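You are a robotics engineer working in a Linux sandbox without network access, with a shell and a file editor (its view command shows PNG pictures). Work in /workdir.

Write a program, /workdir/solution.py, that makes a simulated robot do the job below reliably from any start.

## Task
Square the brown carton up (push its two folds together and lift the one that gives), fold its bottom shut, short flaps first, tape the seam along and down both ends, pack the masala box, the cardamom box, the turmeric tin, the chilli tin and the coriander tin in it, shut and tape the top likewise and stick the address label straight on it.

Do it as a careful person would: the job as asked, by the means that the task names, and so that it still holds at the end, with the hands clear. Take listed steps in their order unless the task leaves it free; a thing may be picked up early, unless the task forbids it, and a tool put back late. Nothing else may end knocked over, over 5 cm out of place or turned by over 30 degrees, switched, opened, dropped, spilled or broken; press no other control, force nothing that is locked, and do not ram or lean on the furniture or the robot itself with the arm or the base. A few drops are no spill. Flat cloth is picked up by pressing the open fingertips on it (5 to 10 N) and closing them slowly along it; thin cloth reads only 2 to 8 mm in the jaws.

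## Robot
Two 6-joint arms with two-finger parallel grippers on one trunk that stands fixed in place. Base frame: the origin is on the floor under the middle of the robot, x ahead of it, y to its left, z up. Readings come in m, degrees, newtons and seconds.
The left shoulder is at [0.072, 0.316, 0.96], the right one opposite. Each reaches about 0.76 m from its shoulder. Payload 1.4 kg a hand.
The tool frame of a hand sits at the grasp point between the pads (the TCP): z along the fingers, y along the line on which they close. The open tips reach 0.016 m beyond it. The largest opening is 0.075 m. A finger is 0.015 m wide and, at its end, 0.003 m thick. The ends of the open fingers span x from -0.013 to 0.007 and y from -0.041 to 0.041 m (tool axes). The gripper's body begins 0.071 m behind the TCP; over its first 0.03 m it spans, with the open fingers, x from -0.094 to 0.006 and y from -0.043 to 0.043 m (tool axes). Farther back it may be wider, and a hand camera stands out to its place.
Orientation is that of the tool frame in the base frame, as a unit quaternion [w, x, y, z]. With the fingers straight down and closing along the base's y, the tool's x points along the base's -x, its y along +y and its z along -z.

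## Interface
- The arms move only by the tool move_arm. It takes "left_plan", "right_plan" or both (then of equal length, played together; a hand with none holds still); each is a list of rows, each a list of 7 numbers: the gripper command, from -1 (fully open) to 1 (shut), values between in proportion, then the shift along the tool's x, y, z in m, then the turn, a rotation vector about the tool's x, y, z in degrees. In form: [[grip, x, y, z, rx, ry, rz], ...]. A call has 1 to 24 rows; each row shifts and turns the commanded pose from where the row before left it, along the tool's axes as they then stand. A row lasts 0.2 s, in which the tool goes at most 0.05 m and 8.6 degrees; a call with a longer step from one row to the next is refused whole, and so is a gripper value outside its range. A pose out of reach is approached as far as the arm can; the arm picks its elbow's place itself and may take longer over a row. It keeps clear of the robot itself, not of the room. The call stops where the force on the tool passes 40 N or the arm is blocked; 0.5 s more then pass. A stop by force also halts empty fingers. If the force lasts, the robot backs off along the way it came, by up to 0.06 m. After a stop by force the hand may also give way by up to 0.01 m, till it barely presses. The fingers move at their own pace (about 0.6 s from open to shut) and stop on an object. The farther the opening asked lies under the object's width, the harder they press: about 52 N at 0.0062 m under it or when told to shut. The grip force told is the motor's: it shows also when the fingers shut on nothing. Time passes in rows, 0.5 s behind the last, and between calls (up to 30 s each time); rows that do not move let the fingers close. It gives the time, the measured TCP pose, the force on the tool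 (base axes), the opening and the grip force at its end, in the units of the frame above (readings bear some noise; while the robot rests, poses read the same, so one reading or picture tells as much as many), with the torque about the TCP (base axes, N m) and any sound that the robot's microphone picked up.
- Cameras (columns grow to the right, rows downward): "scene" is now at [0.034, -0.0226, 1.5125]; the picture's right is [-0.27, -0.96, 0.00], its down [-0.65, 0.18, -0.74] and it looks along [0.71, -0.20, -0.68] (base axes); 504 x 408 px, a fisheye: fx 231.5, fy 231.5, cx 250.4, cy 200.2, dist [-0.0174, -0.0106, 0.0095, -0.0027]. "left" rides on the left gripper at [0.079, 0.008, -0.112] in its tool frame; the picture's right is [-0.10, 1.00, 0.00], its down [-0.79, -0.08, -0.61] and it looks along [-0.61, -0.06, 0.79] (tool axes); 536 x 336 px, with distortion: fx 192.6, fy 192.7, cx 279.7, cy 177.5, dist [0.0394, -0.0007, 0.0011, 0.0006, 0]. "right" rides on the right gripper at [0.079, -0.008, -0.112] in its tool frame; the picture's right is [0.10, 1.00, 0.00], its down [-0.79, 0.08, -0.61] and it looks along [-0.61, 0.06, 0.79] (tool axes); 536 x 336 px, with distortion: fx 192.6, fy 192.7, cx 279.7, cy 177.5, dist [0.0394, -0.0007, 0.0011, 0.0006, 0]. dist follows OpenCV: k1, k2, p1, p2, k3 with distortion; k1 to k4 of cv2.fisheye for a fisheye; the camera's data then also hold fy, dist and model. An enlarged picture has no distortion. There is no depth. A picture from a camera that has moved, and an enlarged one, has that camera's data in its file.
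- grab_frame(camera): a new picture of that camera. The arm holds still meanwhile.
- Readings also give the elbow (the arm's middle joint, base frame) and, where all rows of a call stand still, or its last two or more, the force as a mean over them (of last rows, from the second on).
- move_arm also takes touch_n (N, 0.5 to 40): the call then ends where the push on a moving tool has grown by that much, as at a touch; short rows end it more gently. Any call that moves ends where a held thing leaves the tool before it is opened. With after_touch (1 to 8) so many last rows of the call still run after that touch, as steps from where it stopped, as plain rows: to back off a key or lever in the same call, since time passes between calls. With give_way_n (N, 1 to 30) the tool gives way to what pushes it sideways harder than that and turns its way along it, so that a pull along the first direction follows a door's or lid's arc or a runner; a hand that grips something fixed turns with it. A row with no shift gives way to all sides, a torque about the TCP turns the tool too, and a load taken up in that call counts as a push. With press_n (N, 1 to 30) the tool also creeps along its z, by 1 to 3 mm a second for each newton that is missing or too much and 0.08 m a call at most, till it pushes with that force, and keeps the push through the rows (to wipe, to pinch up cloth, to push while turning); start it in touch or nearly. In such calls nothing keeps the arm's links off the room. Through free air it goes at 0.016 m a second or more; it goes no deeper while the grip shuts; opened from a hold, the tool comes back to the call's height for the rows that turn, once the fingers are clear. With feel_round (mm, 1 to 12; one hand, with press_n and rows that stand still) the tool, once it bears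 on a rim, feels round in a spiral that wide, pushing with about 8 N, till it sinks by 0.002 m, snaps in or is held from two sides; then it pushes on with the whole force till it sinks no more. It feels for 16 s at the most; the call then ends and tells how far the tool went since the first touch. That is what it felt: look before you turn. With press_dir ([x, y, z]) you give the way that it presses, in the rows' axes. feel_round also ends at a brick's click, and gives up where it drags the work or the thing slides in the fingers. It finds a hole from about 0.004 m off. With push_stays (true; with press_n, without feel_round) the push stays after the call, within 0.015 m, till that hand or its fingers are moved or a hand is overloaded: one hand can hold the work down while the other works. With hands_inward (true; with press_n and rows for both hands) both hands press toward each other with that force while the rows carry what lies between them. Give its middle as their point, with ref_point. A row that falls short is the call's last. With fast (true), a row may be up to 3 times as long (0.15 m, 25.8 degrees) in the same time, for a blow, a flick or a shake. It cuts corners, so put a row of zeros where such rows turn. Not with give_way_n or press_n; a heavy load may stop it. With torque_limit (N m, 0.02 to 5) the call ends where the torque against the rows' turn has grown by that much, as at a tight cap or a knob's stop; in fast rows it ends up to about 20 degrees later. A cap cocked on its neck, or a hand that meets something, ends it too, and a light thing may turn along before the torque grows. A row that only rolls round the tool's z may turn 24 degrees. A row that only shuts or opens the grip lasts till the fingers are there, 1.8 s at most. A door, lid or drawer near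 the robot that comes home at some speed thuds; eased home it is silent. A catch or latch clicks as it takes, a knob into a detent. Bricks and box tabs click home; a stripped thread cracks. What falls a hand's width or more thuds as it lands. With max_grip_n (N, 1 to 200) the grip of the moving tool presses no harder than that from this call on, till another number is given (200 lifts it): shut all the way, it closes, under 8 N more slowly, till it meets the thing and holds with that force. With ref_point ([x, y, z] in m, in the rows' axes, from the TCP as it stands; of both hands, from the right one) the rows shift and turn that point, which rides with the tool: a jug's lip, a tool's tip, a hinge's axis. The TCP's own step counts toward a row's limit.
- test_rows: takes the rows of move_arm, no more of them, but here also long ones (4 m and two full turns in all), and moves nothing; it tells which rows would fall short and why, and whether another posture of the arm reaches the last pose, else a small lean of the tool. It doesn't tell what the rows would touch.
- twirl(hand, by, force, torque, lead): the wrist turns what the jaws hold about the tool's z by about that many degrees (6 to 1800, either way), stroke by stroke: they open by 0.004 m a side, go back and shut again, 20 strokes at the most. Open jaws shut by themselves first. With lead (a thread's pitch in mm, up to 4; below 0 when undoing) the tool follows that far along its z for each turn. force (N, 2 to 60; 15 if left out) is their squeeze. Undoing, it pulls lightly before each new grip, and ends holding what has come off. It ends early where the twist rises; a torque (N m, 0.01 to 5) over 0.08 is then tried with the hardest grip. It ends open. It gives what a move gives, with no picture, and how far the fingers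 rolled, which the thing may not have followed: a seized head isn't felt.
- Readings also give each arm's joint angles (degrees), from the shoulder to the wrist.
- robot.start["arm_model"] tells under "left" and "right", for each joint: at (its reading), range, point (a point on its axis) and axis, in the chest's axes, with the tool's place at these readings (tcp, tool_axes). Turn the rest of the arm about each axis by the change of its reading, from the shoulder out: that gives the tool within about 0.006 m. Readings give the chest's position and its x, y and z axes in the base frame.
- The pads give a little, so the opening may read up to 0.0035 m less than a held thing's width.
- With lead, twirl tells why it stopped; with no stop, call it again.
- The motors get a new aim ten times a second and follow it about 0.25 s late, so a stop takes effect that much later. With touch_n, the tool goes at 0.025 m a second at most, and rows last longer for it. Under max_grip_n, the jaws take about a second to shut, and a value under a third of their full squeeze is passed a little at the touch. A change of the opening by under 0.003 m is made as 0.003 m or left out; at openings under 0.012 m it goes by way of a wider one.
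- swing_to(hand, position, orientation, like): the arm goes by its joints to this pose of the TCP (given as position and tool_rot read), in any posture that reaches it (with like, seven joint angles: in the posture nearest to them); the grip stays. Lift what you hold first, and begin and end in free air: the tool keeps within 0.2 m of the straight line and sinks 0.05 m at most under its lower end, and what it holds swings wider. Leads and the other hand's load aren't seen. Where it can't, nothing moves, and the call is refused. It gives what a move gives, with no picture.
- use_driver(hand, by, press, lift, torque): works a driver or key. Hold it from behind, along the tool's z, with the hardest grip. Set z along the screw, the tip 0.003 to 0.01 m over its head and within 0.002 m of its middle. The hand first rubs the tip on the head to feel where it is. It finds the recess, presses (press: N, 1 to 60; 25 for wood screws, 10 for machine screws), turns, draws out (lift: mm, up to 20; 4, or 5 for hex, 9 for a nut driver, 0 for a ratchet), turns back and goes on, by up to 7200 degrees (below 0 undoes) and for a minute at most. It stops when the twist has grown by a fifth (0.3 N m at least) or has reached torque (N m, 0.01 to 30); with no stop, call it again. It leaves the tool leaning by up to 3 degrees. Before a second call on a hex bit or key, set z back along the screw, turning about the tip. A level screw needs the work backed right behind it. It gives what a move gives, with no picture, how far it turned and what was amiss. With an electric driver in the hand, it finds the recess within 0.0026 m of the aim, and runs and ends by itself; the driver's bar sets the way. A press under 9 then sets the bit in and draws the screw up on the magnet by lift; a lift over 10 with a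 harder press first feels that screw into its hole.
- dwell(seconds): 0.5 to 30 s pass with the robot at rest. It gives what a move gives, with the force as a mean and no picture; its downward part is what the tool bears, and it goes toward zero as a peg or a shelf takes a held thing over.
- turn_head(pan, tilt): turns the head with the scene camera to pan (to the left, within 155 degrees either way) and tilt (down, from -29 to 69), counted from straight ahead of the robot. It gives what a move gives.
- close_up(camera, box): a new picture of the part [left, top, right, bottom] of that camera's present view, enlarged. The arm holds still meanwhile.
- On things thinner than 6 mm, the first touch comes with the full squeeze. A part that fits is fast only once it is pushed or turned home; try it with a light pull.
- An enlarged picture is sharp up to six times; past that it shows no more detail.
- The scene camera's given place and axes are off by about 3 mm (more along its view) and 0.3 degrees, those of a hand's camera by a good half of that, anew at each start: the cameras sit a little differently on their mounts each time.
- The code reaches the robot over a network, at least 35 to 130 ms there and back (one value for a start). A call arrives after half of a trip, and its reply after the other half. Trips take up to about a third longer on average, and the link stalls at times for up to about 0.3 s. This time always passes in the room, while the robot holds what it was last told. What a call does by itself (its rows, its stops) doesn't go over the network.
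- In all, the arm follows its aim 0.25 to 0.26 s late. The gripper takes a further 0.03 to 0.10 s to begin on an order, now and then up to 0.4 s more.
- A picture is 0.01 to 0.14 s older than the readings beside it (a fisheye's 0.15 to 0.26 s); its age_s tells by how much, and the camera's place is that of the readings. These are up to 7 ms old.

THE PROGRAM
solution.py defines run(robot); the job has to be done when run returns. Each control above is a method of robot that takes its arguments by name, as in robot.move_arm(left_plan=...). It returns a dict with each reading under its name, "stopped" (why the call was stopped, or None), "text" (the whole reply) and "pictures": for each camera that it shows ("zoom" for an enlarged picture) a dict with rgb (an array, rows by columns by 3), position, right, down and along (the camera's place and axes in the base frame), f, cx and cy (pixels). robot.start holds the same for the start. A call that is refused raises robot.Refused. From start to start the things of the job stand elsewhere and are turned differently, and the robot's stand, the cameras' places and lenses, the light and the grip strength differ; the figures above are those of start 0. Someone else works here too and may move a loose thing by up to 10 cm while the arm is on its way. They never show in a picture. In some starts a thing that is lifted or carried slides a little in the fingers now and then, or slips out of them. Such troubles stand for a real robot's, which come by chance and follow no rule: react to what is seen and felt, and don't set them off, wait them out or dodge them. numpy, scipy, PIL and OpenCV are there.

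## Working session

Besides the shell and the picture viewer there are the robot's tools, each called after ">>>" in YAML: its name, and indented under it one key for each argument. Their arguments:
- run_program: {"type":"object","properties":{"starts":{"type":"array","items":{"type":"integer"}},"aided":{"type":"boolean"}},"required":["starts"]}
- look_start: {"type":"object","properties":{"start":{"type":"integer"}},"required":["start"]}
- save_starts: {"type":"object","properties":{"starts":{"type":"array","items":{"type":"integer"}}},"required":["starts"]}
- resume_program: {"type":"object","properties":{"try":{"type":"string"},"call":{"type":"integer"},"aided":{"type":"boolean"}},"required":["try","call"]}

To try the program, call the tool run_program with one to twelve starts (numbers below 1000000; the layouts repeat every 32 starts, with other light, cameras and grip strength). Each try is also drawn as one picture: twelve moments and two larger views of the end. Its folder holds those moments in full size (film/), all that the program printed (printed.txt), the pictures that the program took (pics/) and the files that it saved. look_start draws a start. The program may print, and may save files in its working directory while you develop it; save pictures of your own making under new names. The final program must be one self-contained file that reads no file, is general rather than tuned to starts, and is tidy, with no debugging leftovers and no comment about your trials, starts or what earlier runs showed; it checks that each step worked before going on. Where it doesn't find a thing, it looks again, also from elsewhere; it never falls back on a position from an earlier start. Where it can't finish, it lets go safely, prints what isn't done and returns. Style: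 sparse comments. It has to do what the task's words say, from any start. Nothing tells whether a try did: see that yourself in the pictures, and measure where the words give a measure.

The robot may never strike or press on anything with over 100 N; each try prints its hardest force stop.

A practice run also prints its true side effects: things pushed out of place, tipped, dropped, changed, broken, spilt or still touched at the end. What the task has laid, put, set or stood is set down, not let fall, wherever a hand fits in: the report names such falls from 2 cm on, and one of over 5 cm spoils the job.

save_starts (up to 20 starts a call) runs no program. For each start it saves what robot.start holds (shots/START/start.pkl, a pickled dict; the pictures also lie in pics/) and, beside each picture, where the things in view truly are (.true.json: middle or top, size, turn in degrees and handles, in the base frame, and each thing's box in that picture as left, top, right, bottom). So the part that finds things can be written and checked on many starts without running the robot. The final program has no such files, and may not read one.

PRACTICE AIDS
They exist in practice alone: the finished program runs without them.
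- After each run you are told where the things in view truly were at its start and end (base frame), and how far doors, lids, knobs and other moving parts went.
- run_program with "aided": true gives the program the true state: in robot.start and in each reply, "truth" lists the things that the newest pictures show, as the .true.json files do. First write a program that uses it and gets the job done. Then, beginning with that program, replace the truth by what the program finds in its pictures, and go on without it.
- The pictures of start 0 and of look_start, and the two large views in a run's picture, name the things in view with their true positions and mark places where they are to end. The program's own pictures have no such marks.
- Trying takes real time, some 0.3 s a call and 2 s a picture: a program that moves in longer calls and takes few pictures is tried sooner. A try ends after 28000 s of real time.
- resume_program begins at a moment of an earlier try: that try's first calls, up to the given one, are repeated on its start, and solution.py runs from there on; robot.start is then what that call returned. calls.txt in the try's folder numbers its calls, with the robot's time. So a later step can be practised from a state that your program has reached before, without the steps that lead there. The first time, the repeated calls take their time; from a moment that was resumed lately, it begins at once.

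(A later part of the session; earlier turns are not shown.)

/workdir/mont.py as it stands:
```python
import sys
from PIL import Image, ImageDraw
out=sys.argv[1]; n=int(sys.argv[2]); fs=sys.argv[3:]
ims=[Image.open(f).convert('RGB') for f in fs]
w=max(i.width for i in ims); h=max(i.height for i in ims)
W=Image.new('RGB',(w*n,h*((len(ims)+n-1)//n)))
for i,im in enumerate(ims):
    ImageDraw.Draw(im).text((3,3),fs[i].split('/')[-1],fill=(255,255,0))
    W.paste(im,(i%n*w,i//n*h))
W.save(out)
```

```bash
cd /workdir; d=runs/151_start169; python3 mont.py /tmp/m.png 2 $d/p092_see_gun.png $d/p094_see_gun.png $d/p097_see_gun.png $d/p098_see_gun.png; sed -n '122,150p;176,235p' $d/log.txt | cut -c1-170
```

```text
gun hover (array([ 0., -1.,  0.]), np.float64(0.0))
   gun r t624 334,-218,768 e -2,1,1 F 0,-1,3 gap 21.7
same grip 0.95
roll -60,25 0 at -53,-6,23 F 0,-2,-2 err 5,1,-2 true -49,-162,-143 
   [t=638.3] STOP stopped in row 11 (right hand): the force on the tool changed by as much as was asked
touch 0 err 9,3,-1 true -45,-150,-167
roll -60,40 0 at -64,5,43 F 2,0,-8 err 7,1,-2 true -58,-152,-123 
sight 6,0,0 0.99 err 5,2,-1 true -60,-151,-122
   pin l t657 382,49,928 e 42,-29,23 F 3,-2,22 gap 74.5
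seen box 450,15 156,0,90,90,90,90 err -2,2 0.5 90
raised [0. 0.]
   [t=660.6] heard: thud
   [t=660.6] STOP stopped in row 7 (right hand): the held thing left the tool
UPSET lay_tape stopped in row 7 (right hand): the held thing left the tool; the commanded pose is now the measured one
seen box 451,15 156,0,90,90,90,90 err 1,2 0.5 90
raised [0.65 0.06]
taped [ 0.02  0.02  0.03  0.   -0.02  0.03  0.01] 0.0
AGAIN the seam is not taped
fallen [  0.631  -0.361 166.7    -5.75  181.5     0.   ] [0.79 0.96 0.24] 4382
   pinch l t690 480,96,896 e 20,20,-11 F 6,12,2 gap 0.0
   pinch r t690 422,-60,905 e -13,-17,-14 F -10,-16,3 gap 0.0
   steered l t694 441,208,895 e 26,22,-11 F 8,8,-2 gap 0.0
   steered r t694 378,53,906 e -17,-19,-19 F -6,-10,2 gap 0.0
seen box [  0.41    0.125 155.525   0.     90.     90.     90.     90.   ]
seen box 410,129 154,0,90,90,90,90 err 0,2 -0.2 90
fallen [  0.631  -0.361 166.7    -5.45  180.75    0.   ] [0.77 0.97 0.24] 4397
AGAIN the tape gun is not in its place
   drawn r t730 324,-223,815 e 2,-4,1 F 4,-2,4 gap 0.0
fallen [  0.362  -0.234 192.55   -3.6   186.      0.   ] [0.95 0.55 0.2 ] 4785
fallen [  0.358  -0.231 314.3    10.4     6.      0.001] [ 1.29  0.75 -0.56] 7223
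   pinch l t852 442,212,899 e 25,23,-7 F 7,13,2 gap 0.0
   pinch r t852 379,59,906 e -16,-20,-19 F -9,-15,4 gap 0.0
   steered l t856 472,90,899 e 25,21,-7 F 1,12,0 gap 0.0
   steered r t856 402,-62,903 e -15,-14,-18 F -2,-7,2 gap 0.0
seen box [  0.435   0.008 152.      0.     90.     90.     90.     90.   ]
seen box 441,12 154,0,90,90,90,90 err 1,1 0.6 90
gun hover (array([-0., -2., -0.]), np.float64(0.3))
   gun r t886 329,-221,767 e 0,0,0 F 0,1,2 gap 21.7
same grip 0.94
roll -60,25 0 at -60,5,28 F 0,-1,-1 err 7,4,0 true -55,-149,-138 
   [t=899.4] STOP stopped in row 13 (right hand): the force on the tool changed by as much as was asked
touch 0 err 8,3,-1 true -58,-143,-167
roll -60,40 0 at -65,4,44 F 1,1,-8 err 9,4,-1 true -59,-150,-122 
sight 7,3,0 1.0 err 8,5,-4 true -57,-152,-125
   pin l t917 370,50,928 e 38,-28,22 F 0,-1,20 gap 74.2
seen box 437,13 153,0,90,90,90,90 err -1,4 -0.1 90
raised [0. 0.]
same grip 0.95
roll -150,-28 0 at -157,2,-31 F -7,6,-2 err 10,5,-3 true -151,7,-34 
roll -150,-40 0 at -156,1,-42 F -6,6,-2 err 11,4,-4 true -149,5,-45 
roll -124,-40 0 9 -1 at -109,4,-38 F -13,3,-2 err -4,-1,-3 true -122,-1,-41 rip
roll -124,-28 0 9 -1 at -105,2,-28 F -8,0,-7 err -2,-1,-1 true -120,-3,-29 
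roll -124,-8 0 1 -1 at -123,2,-5 F -6,3,-2 err 6,0,-5 true -121,-2,-10 rip
roll -124,22 5 0 -1 at -127,8,29 F -1,2,-6 err 8,3,-5 true -123,6,25 
roll -120,24 12 at -118,-4,25 F -6,4,-2 err 9,3,-5 true -112,-5,20 
roll -111,22 12 at -113,-2,23 F -5,4,-1 err 7,2,-4 true -109,-5,19 
roll -111,12 12 1 7 at -106,-7,11 F -2,1,6 err 6,2,-1 true -103,-9,11 rip
roll -50,12 15 1 7 at -50,1,13 F -3,3,6 err 6,2,1 true -47,0,14 rip
   pin l t954 462,80,926 e 6,-30,33 F 0,0,18 gap 39.7
roll 20,12 34 1 7 at 26,5,14 F -2,3,5 err 5,2,-1 true 22,4,12 rip, rip
roll 65,12 54 1 7 at 71,0,15 F -2,0,6 err 6,0,-2 true 67,-3,13 rip
roll 80,12 54 1 7 at 85,0,12 F -2,-3,3 err 4,-2,-2 true 80,-5,13 rip
roll 89,12 54 1 7 at 94,0,13 F -2,-2,1 err 4,1,-4 true 88,-2,12 
roll 98,12 54 1 7 at 103,-1,13 F -3,-2,2 err 3,-1,-5 true 96,-5,10 rip
roll 107,12 54 1 7 at 113,0,14 F -2,-4,0 err 6,-1,-3 true 109,-4,13 
roll 116,12 54 1 7 at 119,-1,13 F -3,-2,3 err 3,-2,-4 true 112,-6,12 
roll 125,12 54 1 7 at 148,-7,-18 F -2,-4,-5 err 5,-2,-6 true 144,-12,-21 
roll 124,-16 54 -7 1 at 111,-10,-14 F 4,0,-2 err 9,3,-9 true 128,-9,-20 rip
roll 124,-32 54 -7 1 at 111,-5,-27 F 5,-1,-1 err 12,2,-8 true 130,-5,-33 
roll 124,-42 54 -7 1 at 111,-3,-36 F 6,-1,-1 err 8,1,-8 true 127,-4,-42 rip
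   [t=982.2] heard: snap
roll 124,-42 19 -1.5 at 119,7,-28 F 2,0,-8 err 14,-1,-9 true 140,5,-34 snap
roll 145,50 10 at 142,3,63 F 1,-3,-9 err 12,0,-6 true 162,1,60 
same grip 0.93
   [t=1000.5] heard: thud
   [t=1000.5] STOP stopped in row 8 (right hand): the held thing left the tool
UPSET lay_tape stopped in row 8 (right hand): the held thing left the tool; the commanded pose is now the measured one
seen box 370,150 153,0,90,90,90,90 err -3,2 -0.7 90
raised [0. 0.]
taped [0.3  0.27 0.27 0.26 0.26 0.27 0.28] 0.16
== tape_seam @441 t=1011 cpu=100
   pinch l t1023 394,230,897 e 18,21,-10 F 5,12,2 gap 0.0
   pinch r t1023 337,76,906 e -19,-27,-19 F -8,-15,2 gap 0.0
   T: brown carton 407,217,866/153/90
   steered l t1027 468,97,898 e 13,21,-8 F -3,11,0 gap 0.0
   steered r t1027 419,-62,902 e -10,-23,-17 F -8,-10,-1 gap 0.0
   T: brown carton 480,87,868/158/90
seen box 445,15 154,0,90,90,90,90 err -7,-3 -5.0 90
seen box 452,19 159,0,90,90,90,90 err 0,1 0.2 90
```

View /tmp/m.png

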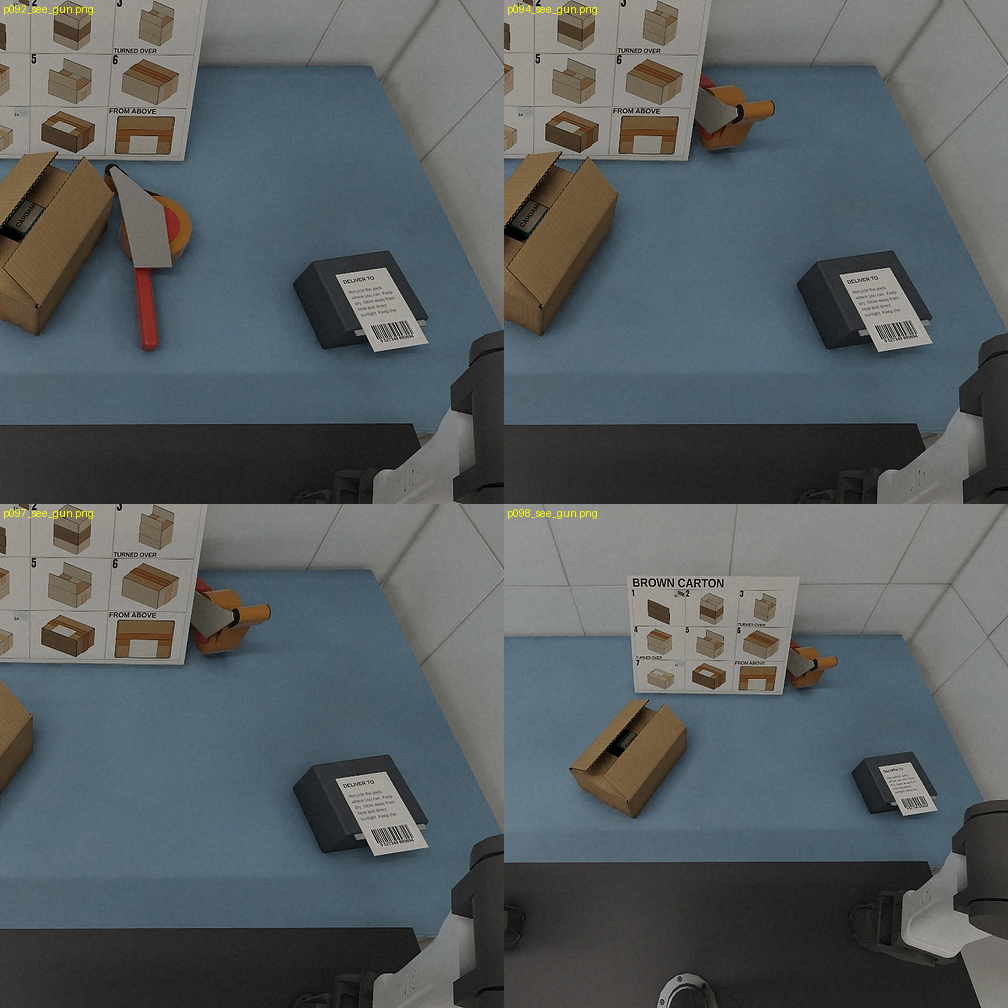

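```bash
cd /workdir/dev; cp job.py old/job_c21.py; cp see.py old/see_c21.py; cat upto mk.sh mkfinal.sh; sed -n '/def place_box/,/^class Taper/p' job.py; sed -n '/^def stages/,$p' dbg.py 2>/dev/null | head -70; ls
```

```text
#!/bin/bash
# usage: upto STAGE [tags to look at]
cd /workdir/dev; echo "LAST = '$1'; PEEK = '$2'.split()" > /tmp/last.py; ./mk.sh e1.py /tmp/last.py
#!/bin/bash
cd /workdir/dev; cat base.py see.py job.py dbg.py "$@" > /workdir/solution.py; python3 -m py_compile /workdir/solution.py; python3 -m pyflakes /workdir/solution.py 2>/dev/null
#!/bin/bash
cd /workdir/dev; cat base.py see.py job.py main.py | grep -v '#D$' > ${1:-/workdir/solution.py}; python3 -m py_compile ${1:-/workdir/solution.py}; python3 -m pyflakes ${1:-/workdir/solution.py} 2>/dev/null; wc ${1:-/workdir/solution.py}
    def place_box(self, goal, within, degrees, suits=lambda: True):
        for _ in range(6):
            if self.box_at(goal, within, degrees) and suits():
                return
            flaps = self.flaps
            self.attempt(self.steer_box, np.array(goal), self.box_at(goal, min(within, 0.03), 90) and suits())
            self.see_box(self.box.c[2], flaps, (*self.box.c[:2], goal[2]), 90)
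        if not self.box_at(goal, 1.6 * within, 1.6 * degrees):
            raise Failed('the carton could not be slid into its place')

    def make_room(self):
        """Slides the carton away from the fallen gun."""
        if self.box is not None and self.box.c[1] < 0.07:
            self.place_box((0.41, 0.125, self.box.yaw), 0.03, 20)
            return True

    def clamp(self, centre, yaw, roll, force=0.0, off=0.0):
        """The open left fingertips and the shut right ones on the long walls, rolled with the carton."""
        n = yawed(yaw - 90) @ X
        left, right = (centre + s * (WIDTH / 2 + 0.0015 + off) * n for s in (1, -1))
        Rl, Rr = tool(rot(n, roll - 82) @ -Z - n, -n), tool(rot(n, roll - 58) @ -Z + n, n) @ rot(Z, -90)
        return {self.L: (*self.L.loaded(left - Rl @ (0.005, 0, 0.016), Rl, (-force * n, left)), opening(0.066)),
                self.R: (*self.R.loaded(right - Rr @ (0, 0, 0.017), Rr, (force * n, right)), 1)}

    def roll_over(self):
        """Takes the carton between the hands and lays it on its far end, the open side toward the robot."""
        self.place_box((BENCH[0] + 0.01, BENCH[1], 154), 0.03, 13)
        box, yaw = self.box, 168
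        ahead, n = -yawed(yaw) @ X, yawed(yaw - 90) @ X
        middle, foot = box.at(h=-0.002 - HEIGHT / 2), vec(max(0.325, self.edge + 0.025), 0.035, TABLE)

        def rolled(angle):
            return foot + rot(n, angle) @ ((FLAP + HEIGHT / 2) * Z - (LENGTH / 2 + 0.002) * ahead)

        self.travel(self.clamp(middle, box.yaw, 0, 0, 0.04))
        self.play(self.clamp(middle, box.yaw, 0, 0, 0.02), step=0.02)
        self.settle(self.L, self.R)
        self.play(*(self.clamp(middle, box.yaw, 0, *k) for k in ((1, -0.003), (CLAMP_FORCE, 0))), step=0.006, turn=2, rest=1)
        st(self, 'clamp'), tr(self, 'brown carton'), print('slack', (self.L.tip - self.R.tip) @ box.n - WIDTH)  #D
        for s, h in ((0, 0.048), (0.25, 0.07), (0.5, 0.083), (0.75, 0.083), (1, 0.06)):
            aloft = lifted(middle + (rolled(70) - middle) * s, middle[2] + h), box.yaw + (yaw - box.yaw) * s, 70 * s
            self.play(self.clamp(*aloft, CLAMP_FORCE), step=0.012, turn=4)
            print('   tips', [mm(Box(*aloft[0][:2], aloft[1], aloft[0][2]).local(a.tip)) for a in (self.L, self.R)]), tr(self, 'brown carton')  #D
            if np.linalg.norm(self.L.tip - self.R.tip) < WIDTH - 0.018:
                self.play(self.clamp(*aloft, 0, 0.05), step=0.012)
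                raise Upset('the carton has slipped from between the hands')
        self.play(*(self.clamp(rolled(a), yaw, a, CLAMP_FORCE) for a in (70, 80, 90)), step=0.012, turn=4)
        self.play(*(self.clamp(rolled(90), yaw, 85, 0, off) for off in (0.025, 0.045)), step=0.012)
        self.note_upended(vec(*(foot + (FLAP + HEIGHT) / 2 * ahead)[:2], yaw - 180))
        print('lying', self.lying)  #D
        st(self, 'rolled'), tr(self, 'now', 'brown carton')  #D

    def note_upended(self, pose):
        self.lying, self.blocks['carton'] = pose, [slab(pose, (FLAP + HEIGHT, WIDTH + 0.005, LENGTH + 0.005))]

    def stand_upright(self):
        goal = Box(*BENCH, RIM)
        edge = lifted(self.lying, TABLE + LENGTH + 0.002) - yawed(self.lying[2]) @ X * (FLAP + HEIGHT) / 2
        self.stand_up(edge, self.lying[2], goal.at(-LENGTH / 2, 0, FLAP + 0.02))
        self.set_down(goal.at(-LENGTH / 2, 0, FLAP), heading(-goal.t))

    def posture(self, pic):
        """The outline is much the same in all three postures; the top is taped, plain or open."""
        pic.ignore(self.whole, self.drawings)
        shut, lying = find_box(pic, vec(*BENCH), UPSIDE_RIM, (90, 90, 90, 90), 90), find_upended(pic, vec(self.edge + 0.14, 0.02, -12))
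        if shut is not None and np.median(tape_along(pic, shut, UPSIDE_RIM)) > 0.12:
            self.note_box(shut, UPSIDE_RIM)
            return 'upside down'
        if lying is not None and evenly_lit(pic, placed([CORNERS * (0.15, 0.12, 0)], lying, TABLE + LENGTH)):
            self.note_upended(lying)
            return 'on end'
        if (upright := find_box(pic, vec(*BENCH), RIM, (0, 0, 0, 0), 90)) is not None:
            self.note_box(upright, RIM)
            return 'upright'

    def turn_over(self):
        posture = 'upside down'
        for _ in range(8):
            self.attempt(self.stand_upright if posture == 'on end' else self.roll_over)
            posture = self.search('the carton', WIDE_LOOKS, self.posture)
            print('POSTURE', posture)  #D
            if posture == 'upright':
                return
        raise Failed('the carton could not be turned over')

    def bend_out(self, arms, short, start):
        """Bending a flap far also softens its crease."""
        self.sweep(arms, short, start, -77, -1, 1)
        self.settle(*arms, within=0.008)
        st(self, 'spread'), tr(self, 'now', 'brown carton')  #D
        for a in arms:
            a.untrim()
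        self.sweep(arms, short, -77, -10, -1)

    def spread_long(self):
        arms = (self.L, self.R)
        self.reach_flaps(arms, False, 22, -1)
        self.bend_out(arms, False, 22)
        self.rise(*arms)
        self.blocks['carton'] = self.box.block(0.07, 0.11)

    def spread_far(self):
        """Pushed apart, the short flaps keep the carton in its place, but only the far one gives way."""
        L, R = arms = self.L, self.R
        self.reach_flaps(arms, True, 22, -1)
        self.sweep(arms, True, 22, -88, -1, 1)
        st(self, 'spread'), tr(self, 'now', 'brown carton')  #D
        self.play(*({L: self.flap_pose(L, True, 22 * k - 88, -1), R: (R.cp + k * (0.024 * Z + 0.004 * self.box.t),)} for k in range(1, 5)), step=0.025)
        self.rise(*arms)
        tr(self, 'now', 'brown carton')  #D

    def spread_near(self):
        """The right finger holds the carton by its far wall meanwhile."""
        L, R = self.L, self.R
        wall, Q, _ = self.flap_pose(R, True, 0, -1)
        inside = wall + 0.08 * self.box.t
        self.travel({R: (inside + 0.055 * Z, Q, 1)})
        self.settle(R, within=0.004)
        self.move({R: [(inside - 0.075 * Z,), (wall - 0.075 * Z,)]}, step=0.018)
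        tr(self, 'now', 'brown carton')  #D
        self.reach_flaps((L,), True, 22, -1)
        self.bend_out((L,), True, 22)
        self.rise(L, R)

    def see_open(self, flaps):
        self.see_box(RIM, flaps)
        self.place_box(BENCH, 0.06, 16)

    def is_spread(self):
        self.see_open((-38, -38, -38, -38))
        return self.flaps[0] < -32

    def spread_flaps(self):
        self.true_tube((0, 0, 0, 0))
        self.on_box(self.spread_long)
        self.on_box(self.spread_far)
        self.until(self.is_spread, 'the flaps do not stay open', self.spread_near)


TAPING = ((0.435, 0.008, 152.0), (0.43, 0.0, 147.0), (0.423, -0.008, 142.0))
WALL, OVER, TAIL = LENGTH / 2 + 0.014, 0.012, -0.04


class Taper(Folder):
def stages(b, names, last=None):
    done = resume(b)
    for name in names[names.index(done) + 1 if done else 0:]:
        try: getattr(b, name.rstrip('0123456789'))()
        except (Failed, Upset) as e:
            builtins.print('FAILED', name, e); print('FAILED', name, e); b.look(vec(0.42, 0, 0.8), 110); tr(b, 'now', 'brown carton'); return
        mark(b, name)
        if name == last: return
base.py
cardmove.py
cards.pkl
dbg.py
e1.py
e10.py
e11.py
e2.py
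e3.py
e4.py
e5.py
e6.py
e7.py
e8.py
e9.py
ed.py
fake.py
job.py
lay.py
main.py
mk.sh
mkfinal.sh
off.py
offjob.py
offsee.py
old
see.py
t24.py
t25.py
t26.py
t27.py
t28.py
t29.py
t30.py
t31.py
t32.py
t33.py
t34.py
t35.py
t36.py
t37.py
t38.py
t39.py
t40.py
t41.py
t42.py
t43.py
t44.py
t45.py
t46.py
t47.py
t48.py
t49.py
t50.py
t51.py
t52.py
t53.py
t54.py
t55.py
t56.py
t57.py
t58.py
t59.py
t60.py
t61.py
t62.py
t63.py
t64.py
t65.py
t66.py
t67.py
t70.py
t71.py
t72.py
t73.py
t74.py
t75.py
t76.py
t77.py
t80.py
t81.py
t82.py
t83.py
t84.py
t85.py
t86.py
t87.py
t88.py
t89.py
t90.py
t91.py
t92.py
t93.py
t94.py
t95.py
t96.py
t97.py
t98.py
t99.py
tapes.py
upto
```

```bash
cd /workdir/dev; cat e1.py; sed -n '1,/^def stages/p' dbg.py | cut -c1-200; sed -n '/^def box_shape/,/^def find_upended/p' see.py | head -70
```

```text
ALL = ['survey', 'square', 'park_gun', 'stand_tube', 'crease_flaps', 'shut_short', 'shut_bottom', 'tape_seam', 'turn_over', 'spread_flaps', 'pack', 'shut_top', 'tape_seam2', 'return_gun', 'turn_box', 'take_label', 'stick_label']
def run(robot):
    stages(Job(robot), ALL, LAST)

# ---- development helpers ----
from PIL import Image
import pickle, time, glob, sys
np.set_printoptions(precision=4, suppress=True, linewidth=200)
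NPIC = [0]
def shot(b, v, reply=None):
    NPIC[0] += 1
    f = sys._getframe(2); names = []
    while f and len(names) < 1:
        if f.f_code.co_name not in ('search', 'find', '<lambda>', 'look', 'glance'): names.append(f.f_code.co_name)
        f = f.f_back
    name = 'p%03d_%s' % (NPIC[0], names[0])
    Image.fromarray(v.rgb).save(name + '.png')
    if reply and reply.get('truth'): b.last['truth'] = reply['truth']
    d = {k: getattr(v, k) for k in ('o', 'R', 'K', 'fisheye', 'dist', 'blue')}
    d.update(truth=reply and reply.get('truth'), q=(b.L.q, b.R.q), gap=(b.L.gap, b.R.gap), free=np.packbits(v.free > 0))
    pickle.dump(d, open(name + '.pkl', 'wb'))
PEEK = (); ZEROS = None; MARK = '/workdir/runs/*/mark_*.pkl'
def st(b, tag, *arms):
    if tag in PEEK: b.look((arms or (b.R,))[0].p - 0.05 * Z, 85)
    for a in arms or (b.L, b.R):
        print('  ', tag, a.name[0], 't%.0f' % b.last['t'], mm(a.p), 'e', mm(a.p - a.cp), 'F', mm(a.force / 1000), 'gap %.1f' % (1000 * a.gap))
def tr(b, *keys):
    out = []
    for t in b.last.get('truth') or []:
        n = t['name'].replace('brown carton ', '')
        if 'now' in t and 'now' in keys and not (abs(t['now']) < 2.5 or 'wall' in n and abs(t['now'] - 90) < 3.5): out.append('%s=%.0f' % (''.join(w[0] for w in n.split()), t['now']))
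        elif t['name'] in keys: out.append('%s %s/%.0f/%s' % (n, mm(t.get('centre', t.get('top'))), t.get('yaw'), t.get('tilt')))
    if out: print('   T:', ' '.join(sorted(out)))
def thing(b, name):
    for t in b.last.get('truth') or []:
        if t['name'] == name: return t
def err(b, name, pose):
    t = thing(b, name if name not in ('flat', 'tube', 'box') else 'brown carton'); more = ''
    if not t: return print('seen', name, np.round(pose, 3)) if 'gun' not in name else None
    c, yaw = np.array(t['centre']), t['yaw']
    if name in ('flat', 'tube'):
        yaw += 90; c = c - 0.075 * yawed(yaw) @ Y
        w = thing(b, 'brown carton left wall') or thing(b, 'brown carton right wall'); more = w and w['now']
    if name == 'address label': yaw += 90
    if name == 'box':
        d = min((s * 0.0765 * yawed(yaw - pose[3]) @ Y for s in (1, -1)), key=lambda d: np.linalg.norm((c + d)[:2] - pose[:2])); c = c + d; more = t['tilt']
    e = (1000 * (pose[:2] - c[:2])).round()
    if name not in ('box', 'tube', 'flat'):
        if np.abs(e).max() < 5.5 and ('tin' in name or abs(wrap(pose[2] - yaw, 180)) < 6): return
    print('seen', name, mm(pose[:2]), mm(pose[2:] / 1000), 'err', mm(e / 1000), round(wrap(pose[2] - yaw, 180), 1), more)
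def truebox(b):
    t = thing(b, 'brown carton')
    if not t: return b.box
    c = np.array(t['centre']); k = min((t['yaw'], t['yaw'] + 180), key=lambda a: abs(wrap(a - b.box.yaw)))
    n = yawed(k - 90) @ X
    c = min((c + s * 0.0765 * n for s in (1, -1)), key=lambda p: np.linalg.norm((p - b.box.c)[:2]))
    return Box(*c[:2], k, b.box.c[2])
def gunerr(b):
    g = thing(b, 'red tape gun')
    if not g: return ''
    c, h = np.array(g['centre']), np.array(g['handles'][0])
    ec, eh = c - b.on_gun(vec(0, 0, 0.029)), h - b.on_gun(vec(-0.0927, -0.0178, 0.029))
    e = ec + 1.5 * (ec - eh)
    return 'err ' + mm(b.box.local(b.box.c + e)) + ' true ' + mm(truebox(b).local(b.on_gun(ROLLER) + e))
def gunseen(b):
    t = thing(b, 'red tape gun'); p, G = gun_frame(b.gun)
    if t:
        e = (p + G @ (0, 0, 0.029) - t['centre'], p + G @ (-0.0927, -0.0178, 0.029) - t['handles'][0])
        if np.abs(e).max() > 0.006 or len(b.gun) > 3: print('seen gun', b.gun.round(3), 'err', mm(e[0]), mm(e[1]), 'tilt', t.get('tilt'), round(np.degrees(np.arccos(G[2, 2]))))
def mm(v): return ','.join('%d' % round(1000 * x) for x in v)
def intrue(b, name, s, w):
    t = thing(b, name)
    if t: print('   inside', name, mm(truebox(b).local(np.array(t['centre'])) - (s, w, -0.077)), round(wrap(t['yaw'] - b.box.yaw, 180)), t.get('tilt'))
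_take = Body.take
_KNOWN = ('stopped', 'text', 'truth', 'pictures', 'chest', 'head pan', '_position', '_tool_rot', '_contact_force', '_mean force', '_wrist_torque', '_finger_gap', '_gripper_force', '_joint angles', '_e
def _logtake(self, r):
    for k in r:
        if k != 't' and not any(s in k for s in _KNOWN) and not (k == 'heard' and set(r[k].split(', ')) == {'rip'}): print('   [t=%s] %s: %s' % (r.get('t'), k, r[k]))
    if r.get('stopped'): print('   [t=%s] STOP %s' % (r.get('t'), r['stopped'].split(';')[0].split('(the read')[0]))
    return _take(self, r)
Body.take = _logtake
_route = Body.route
def _logroute(self, arm, goal, gap, **k):
    self.lack = 0, 0
    way = _route(self, arm, goal, gap, **k)
    if self.lack[0] > 0.007: print('   LACK route', arm.name, mm(self.lack[:1]), sys._getframe(2).f_code.co_name)
    Q = np.vstack([np.linspace(a, b, 2 + int(np.abs(b - a).max() / 0.07)) for a, b in zip(way, way[1:])])
    r = self.room(arm, Q, gap)
    if r.min() < min(r[0], r[-1], 0.015) - 0.006 or r[-1] < -0.004: print('   TIGHT route', arm.name, r[[0, r.argmin(), -1]].round(3), sys._getframe(2).f_code.co_name)
    return way
Body.route = _logroute
class Counted:
    def __init__(self, robot): self.__dict__.update(real=robot, n=0)
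    def __getattr__(self, k):
        v = getattr(self.real, k)
        if k in ('start', 'Refused'): return v
        def call(*a, **kw):
            self.n += 1
            return v(*a, **kw)
        return call
def _key(b): return np.r_[b.last['t'] * 0.002, b.last['left_position'], b.last['right_position']]
def mark(b, name):
    b.go(b.R)
    d = {k: v for k, v in b.__dict__.items() if k not in ('robot', 'L', 'R', 'last', 'whole', 'box', 'picture')}
    d['whole'] = {k: getattr(b.whole, k) for k in ('o', 'R', 'K', 'fisheye', 'dist', 'blue', 'rgb')}
    if getattr(b, 'box', None): d['box'] = (*b.box.c[:2], b.box.yaw, b.box.c[2])
    arms = [{k: getattr(x, k) for k in ('cp', 'cR', 'sent', 'trim', 'twist', 'grip', 'load', 'zeros')} for x in (b.L, b.R)]
    pickle.dump((_key(b), name, d, arms, b.robot.n), open('mark_%03d_%s.pkl' % (b.robot.n, name), 'wb'))
    print('== %s @%d t=%.0f cpu=%.0f' % (name, b.robot.n, b.last['t'], time.process_time()))
def resume(b):
    b.robot = Counted(b.robot)
    if b.last['t'] < 0.5: return None
    best = min(((np.abs(m[0] - _key(b)).sum(), i, m) for i, m in enumerate(pickle.load(open(f, 'rb')) for f in sorted(glob.glob(MARK))[::-1][:500])), key=lambda k: (round(k[0], 3), k[1]))
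    _, name, d, arms, b.robot.n = best[2]
    w = Picture.__new__(Picture); w.__dict__.update(d['whole']); d['whole'] = w
    if 'box' in d: d['box'] = Box(*d['box'])
    d['blocks']['trunk'] = b.blocks['trunk']
    if 'box' in d and d['box'].c[2] < 0.87: d['box'].c[2] = RIM
    d['goods'] = {n: np.r_[p, 0][:4] for n, p in d['goods'].items()}
    b.__dict__.update(d); b.note_card(*b.card)
    for x, s in zip((b.L, b.R), arms):
        x.__dict__.update(s)
        if 'zeros' in s: x.rezero(x.zeros); x.read(b.last)
        elif ZEROS: x.rezero(np.radians(ZEROS[x.name])); x.read(b.last); x.cp, x.cR = x.sent = x.truly(*x.sent)
    if '*' not in MARK: b.L.resync(); b.R.resync()
    print('resumed after', name, round(best[0], 4))
    if name in ('crease_flaps', 'shut_short'):
        b.see_box(b.box.c[2], tuple(b.flaps)); b.true_tube(tuple(b.flaps))
    return name
import builtins
LOG = open('log.txt', 'w')
def print(*a, **k):
    builtins.print(*a, file=LOG, flush=True)
def stages(b, names, last=None):
def box_shape(pose, rim):
    """The standing carton: x, y, yaw, its shear, and how far the flaps lean in (short left and right, long far and near)."""
    long, short = (LENGTH / 2 + 0.002) * X, yawed(-pose[3]) @ Y * -(WIDTH / 2 + 0.002)
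    parts = [] if rim > TABLE + 0.15 else [np.array([i * long + j * short for i in (-1, 1) for j in (-1, 1)])]
    for angle, middle, half in zip(pose[4:], (long, -long, short, -short), (short, -short, -long, long)):
        s, c = sincos(min(angle, 90))
        lean, top = (FLAP - 0.002) * (c * Z - s * unit(np.cross(Z, half))), (rim - TABLE) * Z
        parts.append(np.array([middle + k * half + h for k in (-1, 1) for h in (0 * Z, top)]))
        parts.append(np.array([middle + k * (half - 0.005 * unit(half)) + top + h for k in (-1, 1) for h in (0 * Z, lean)]))
    return placed(parts, pose)


def carton_score(pic):
    return (2 * np.clip(pic.card(), 0, 1) - np.clip(pic.val / 0.15 - 0.6, 0, 1) - 2 * pic.coloured(-20, 18, 0.5)).astype(np.float32)


def upended_shape(pose):
    """The carton on its end, open toward the robot."""
    return placed([CORNERS * (FLAP + HEIGHT, WIDTH + 0.004, LENGTH + 0.004)], pose, TABLE + LENGTH / 2)


def find_upended(pic, near):
```

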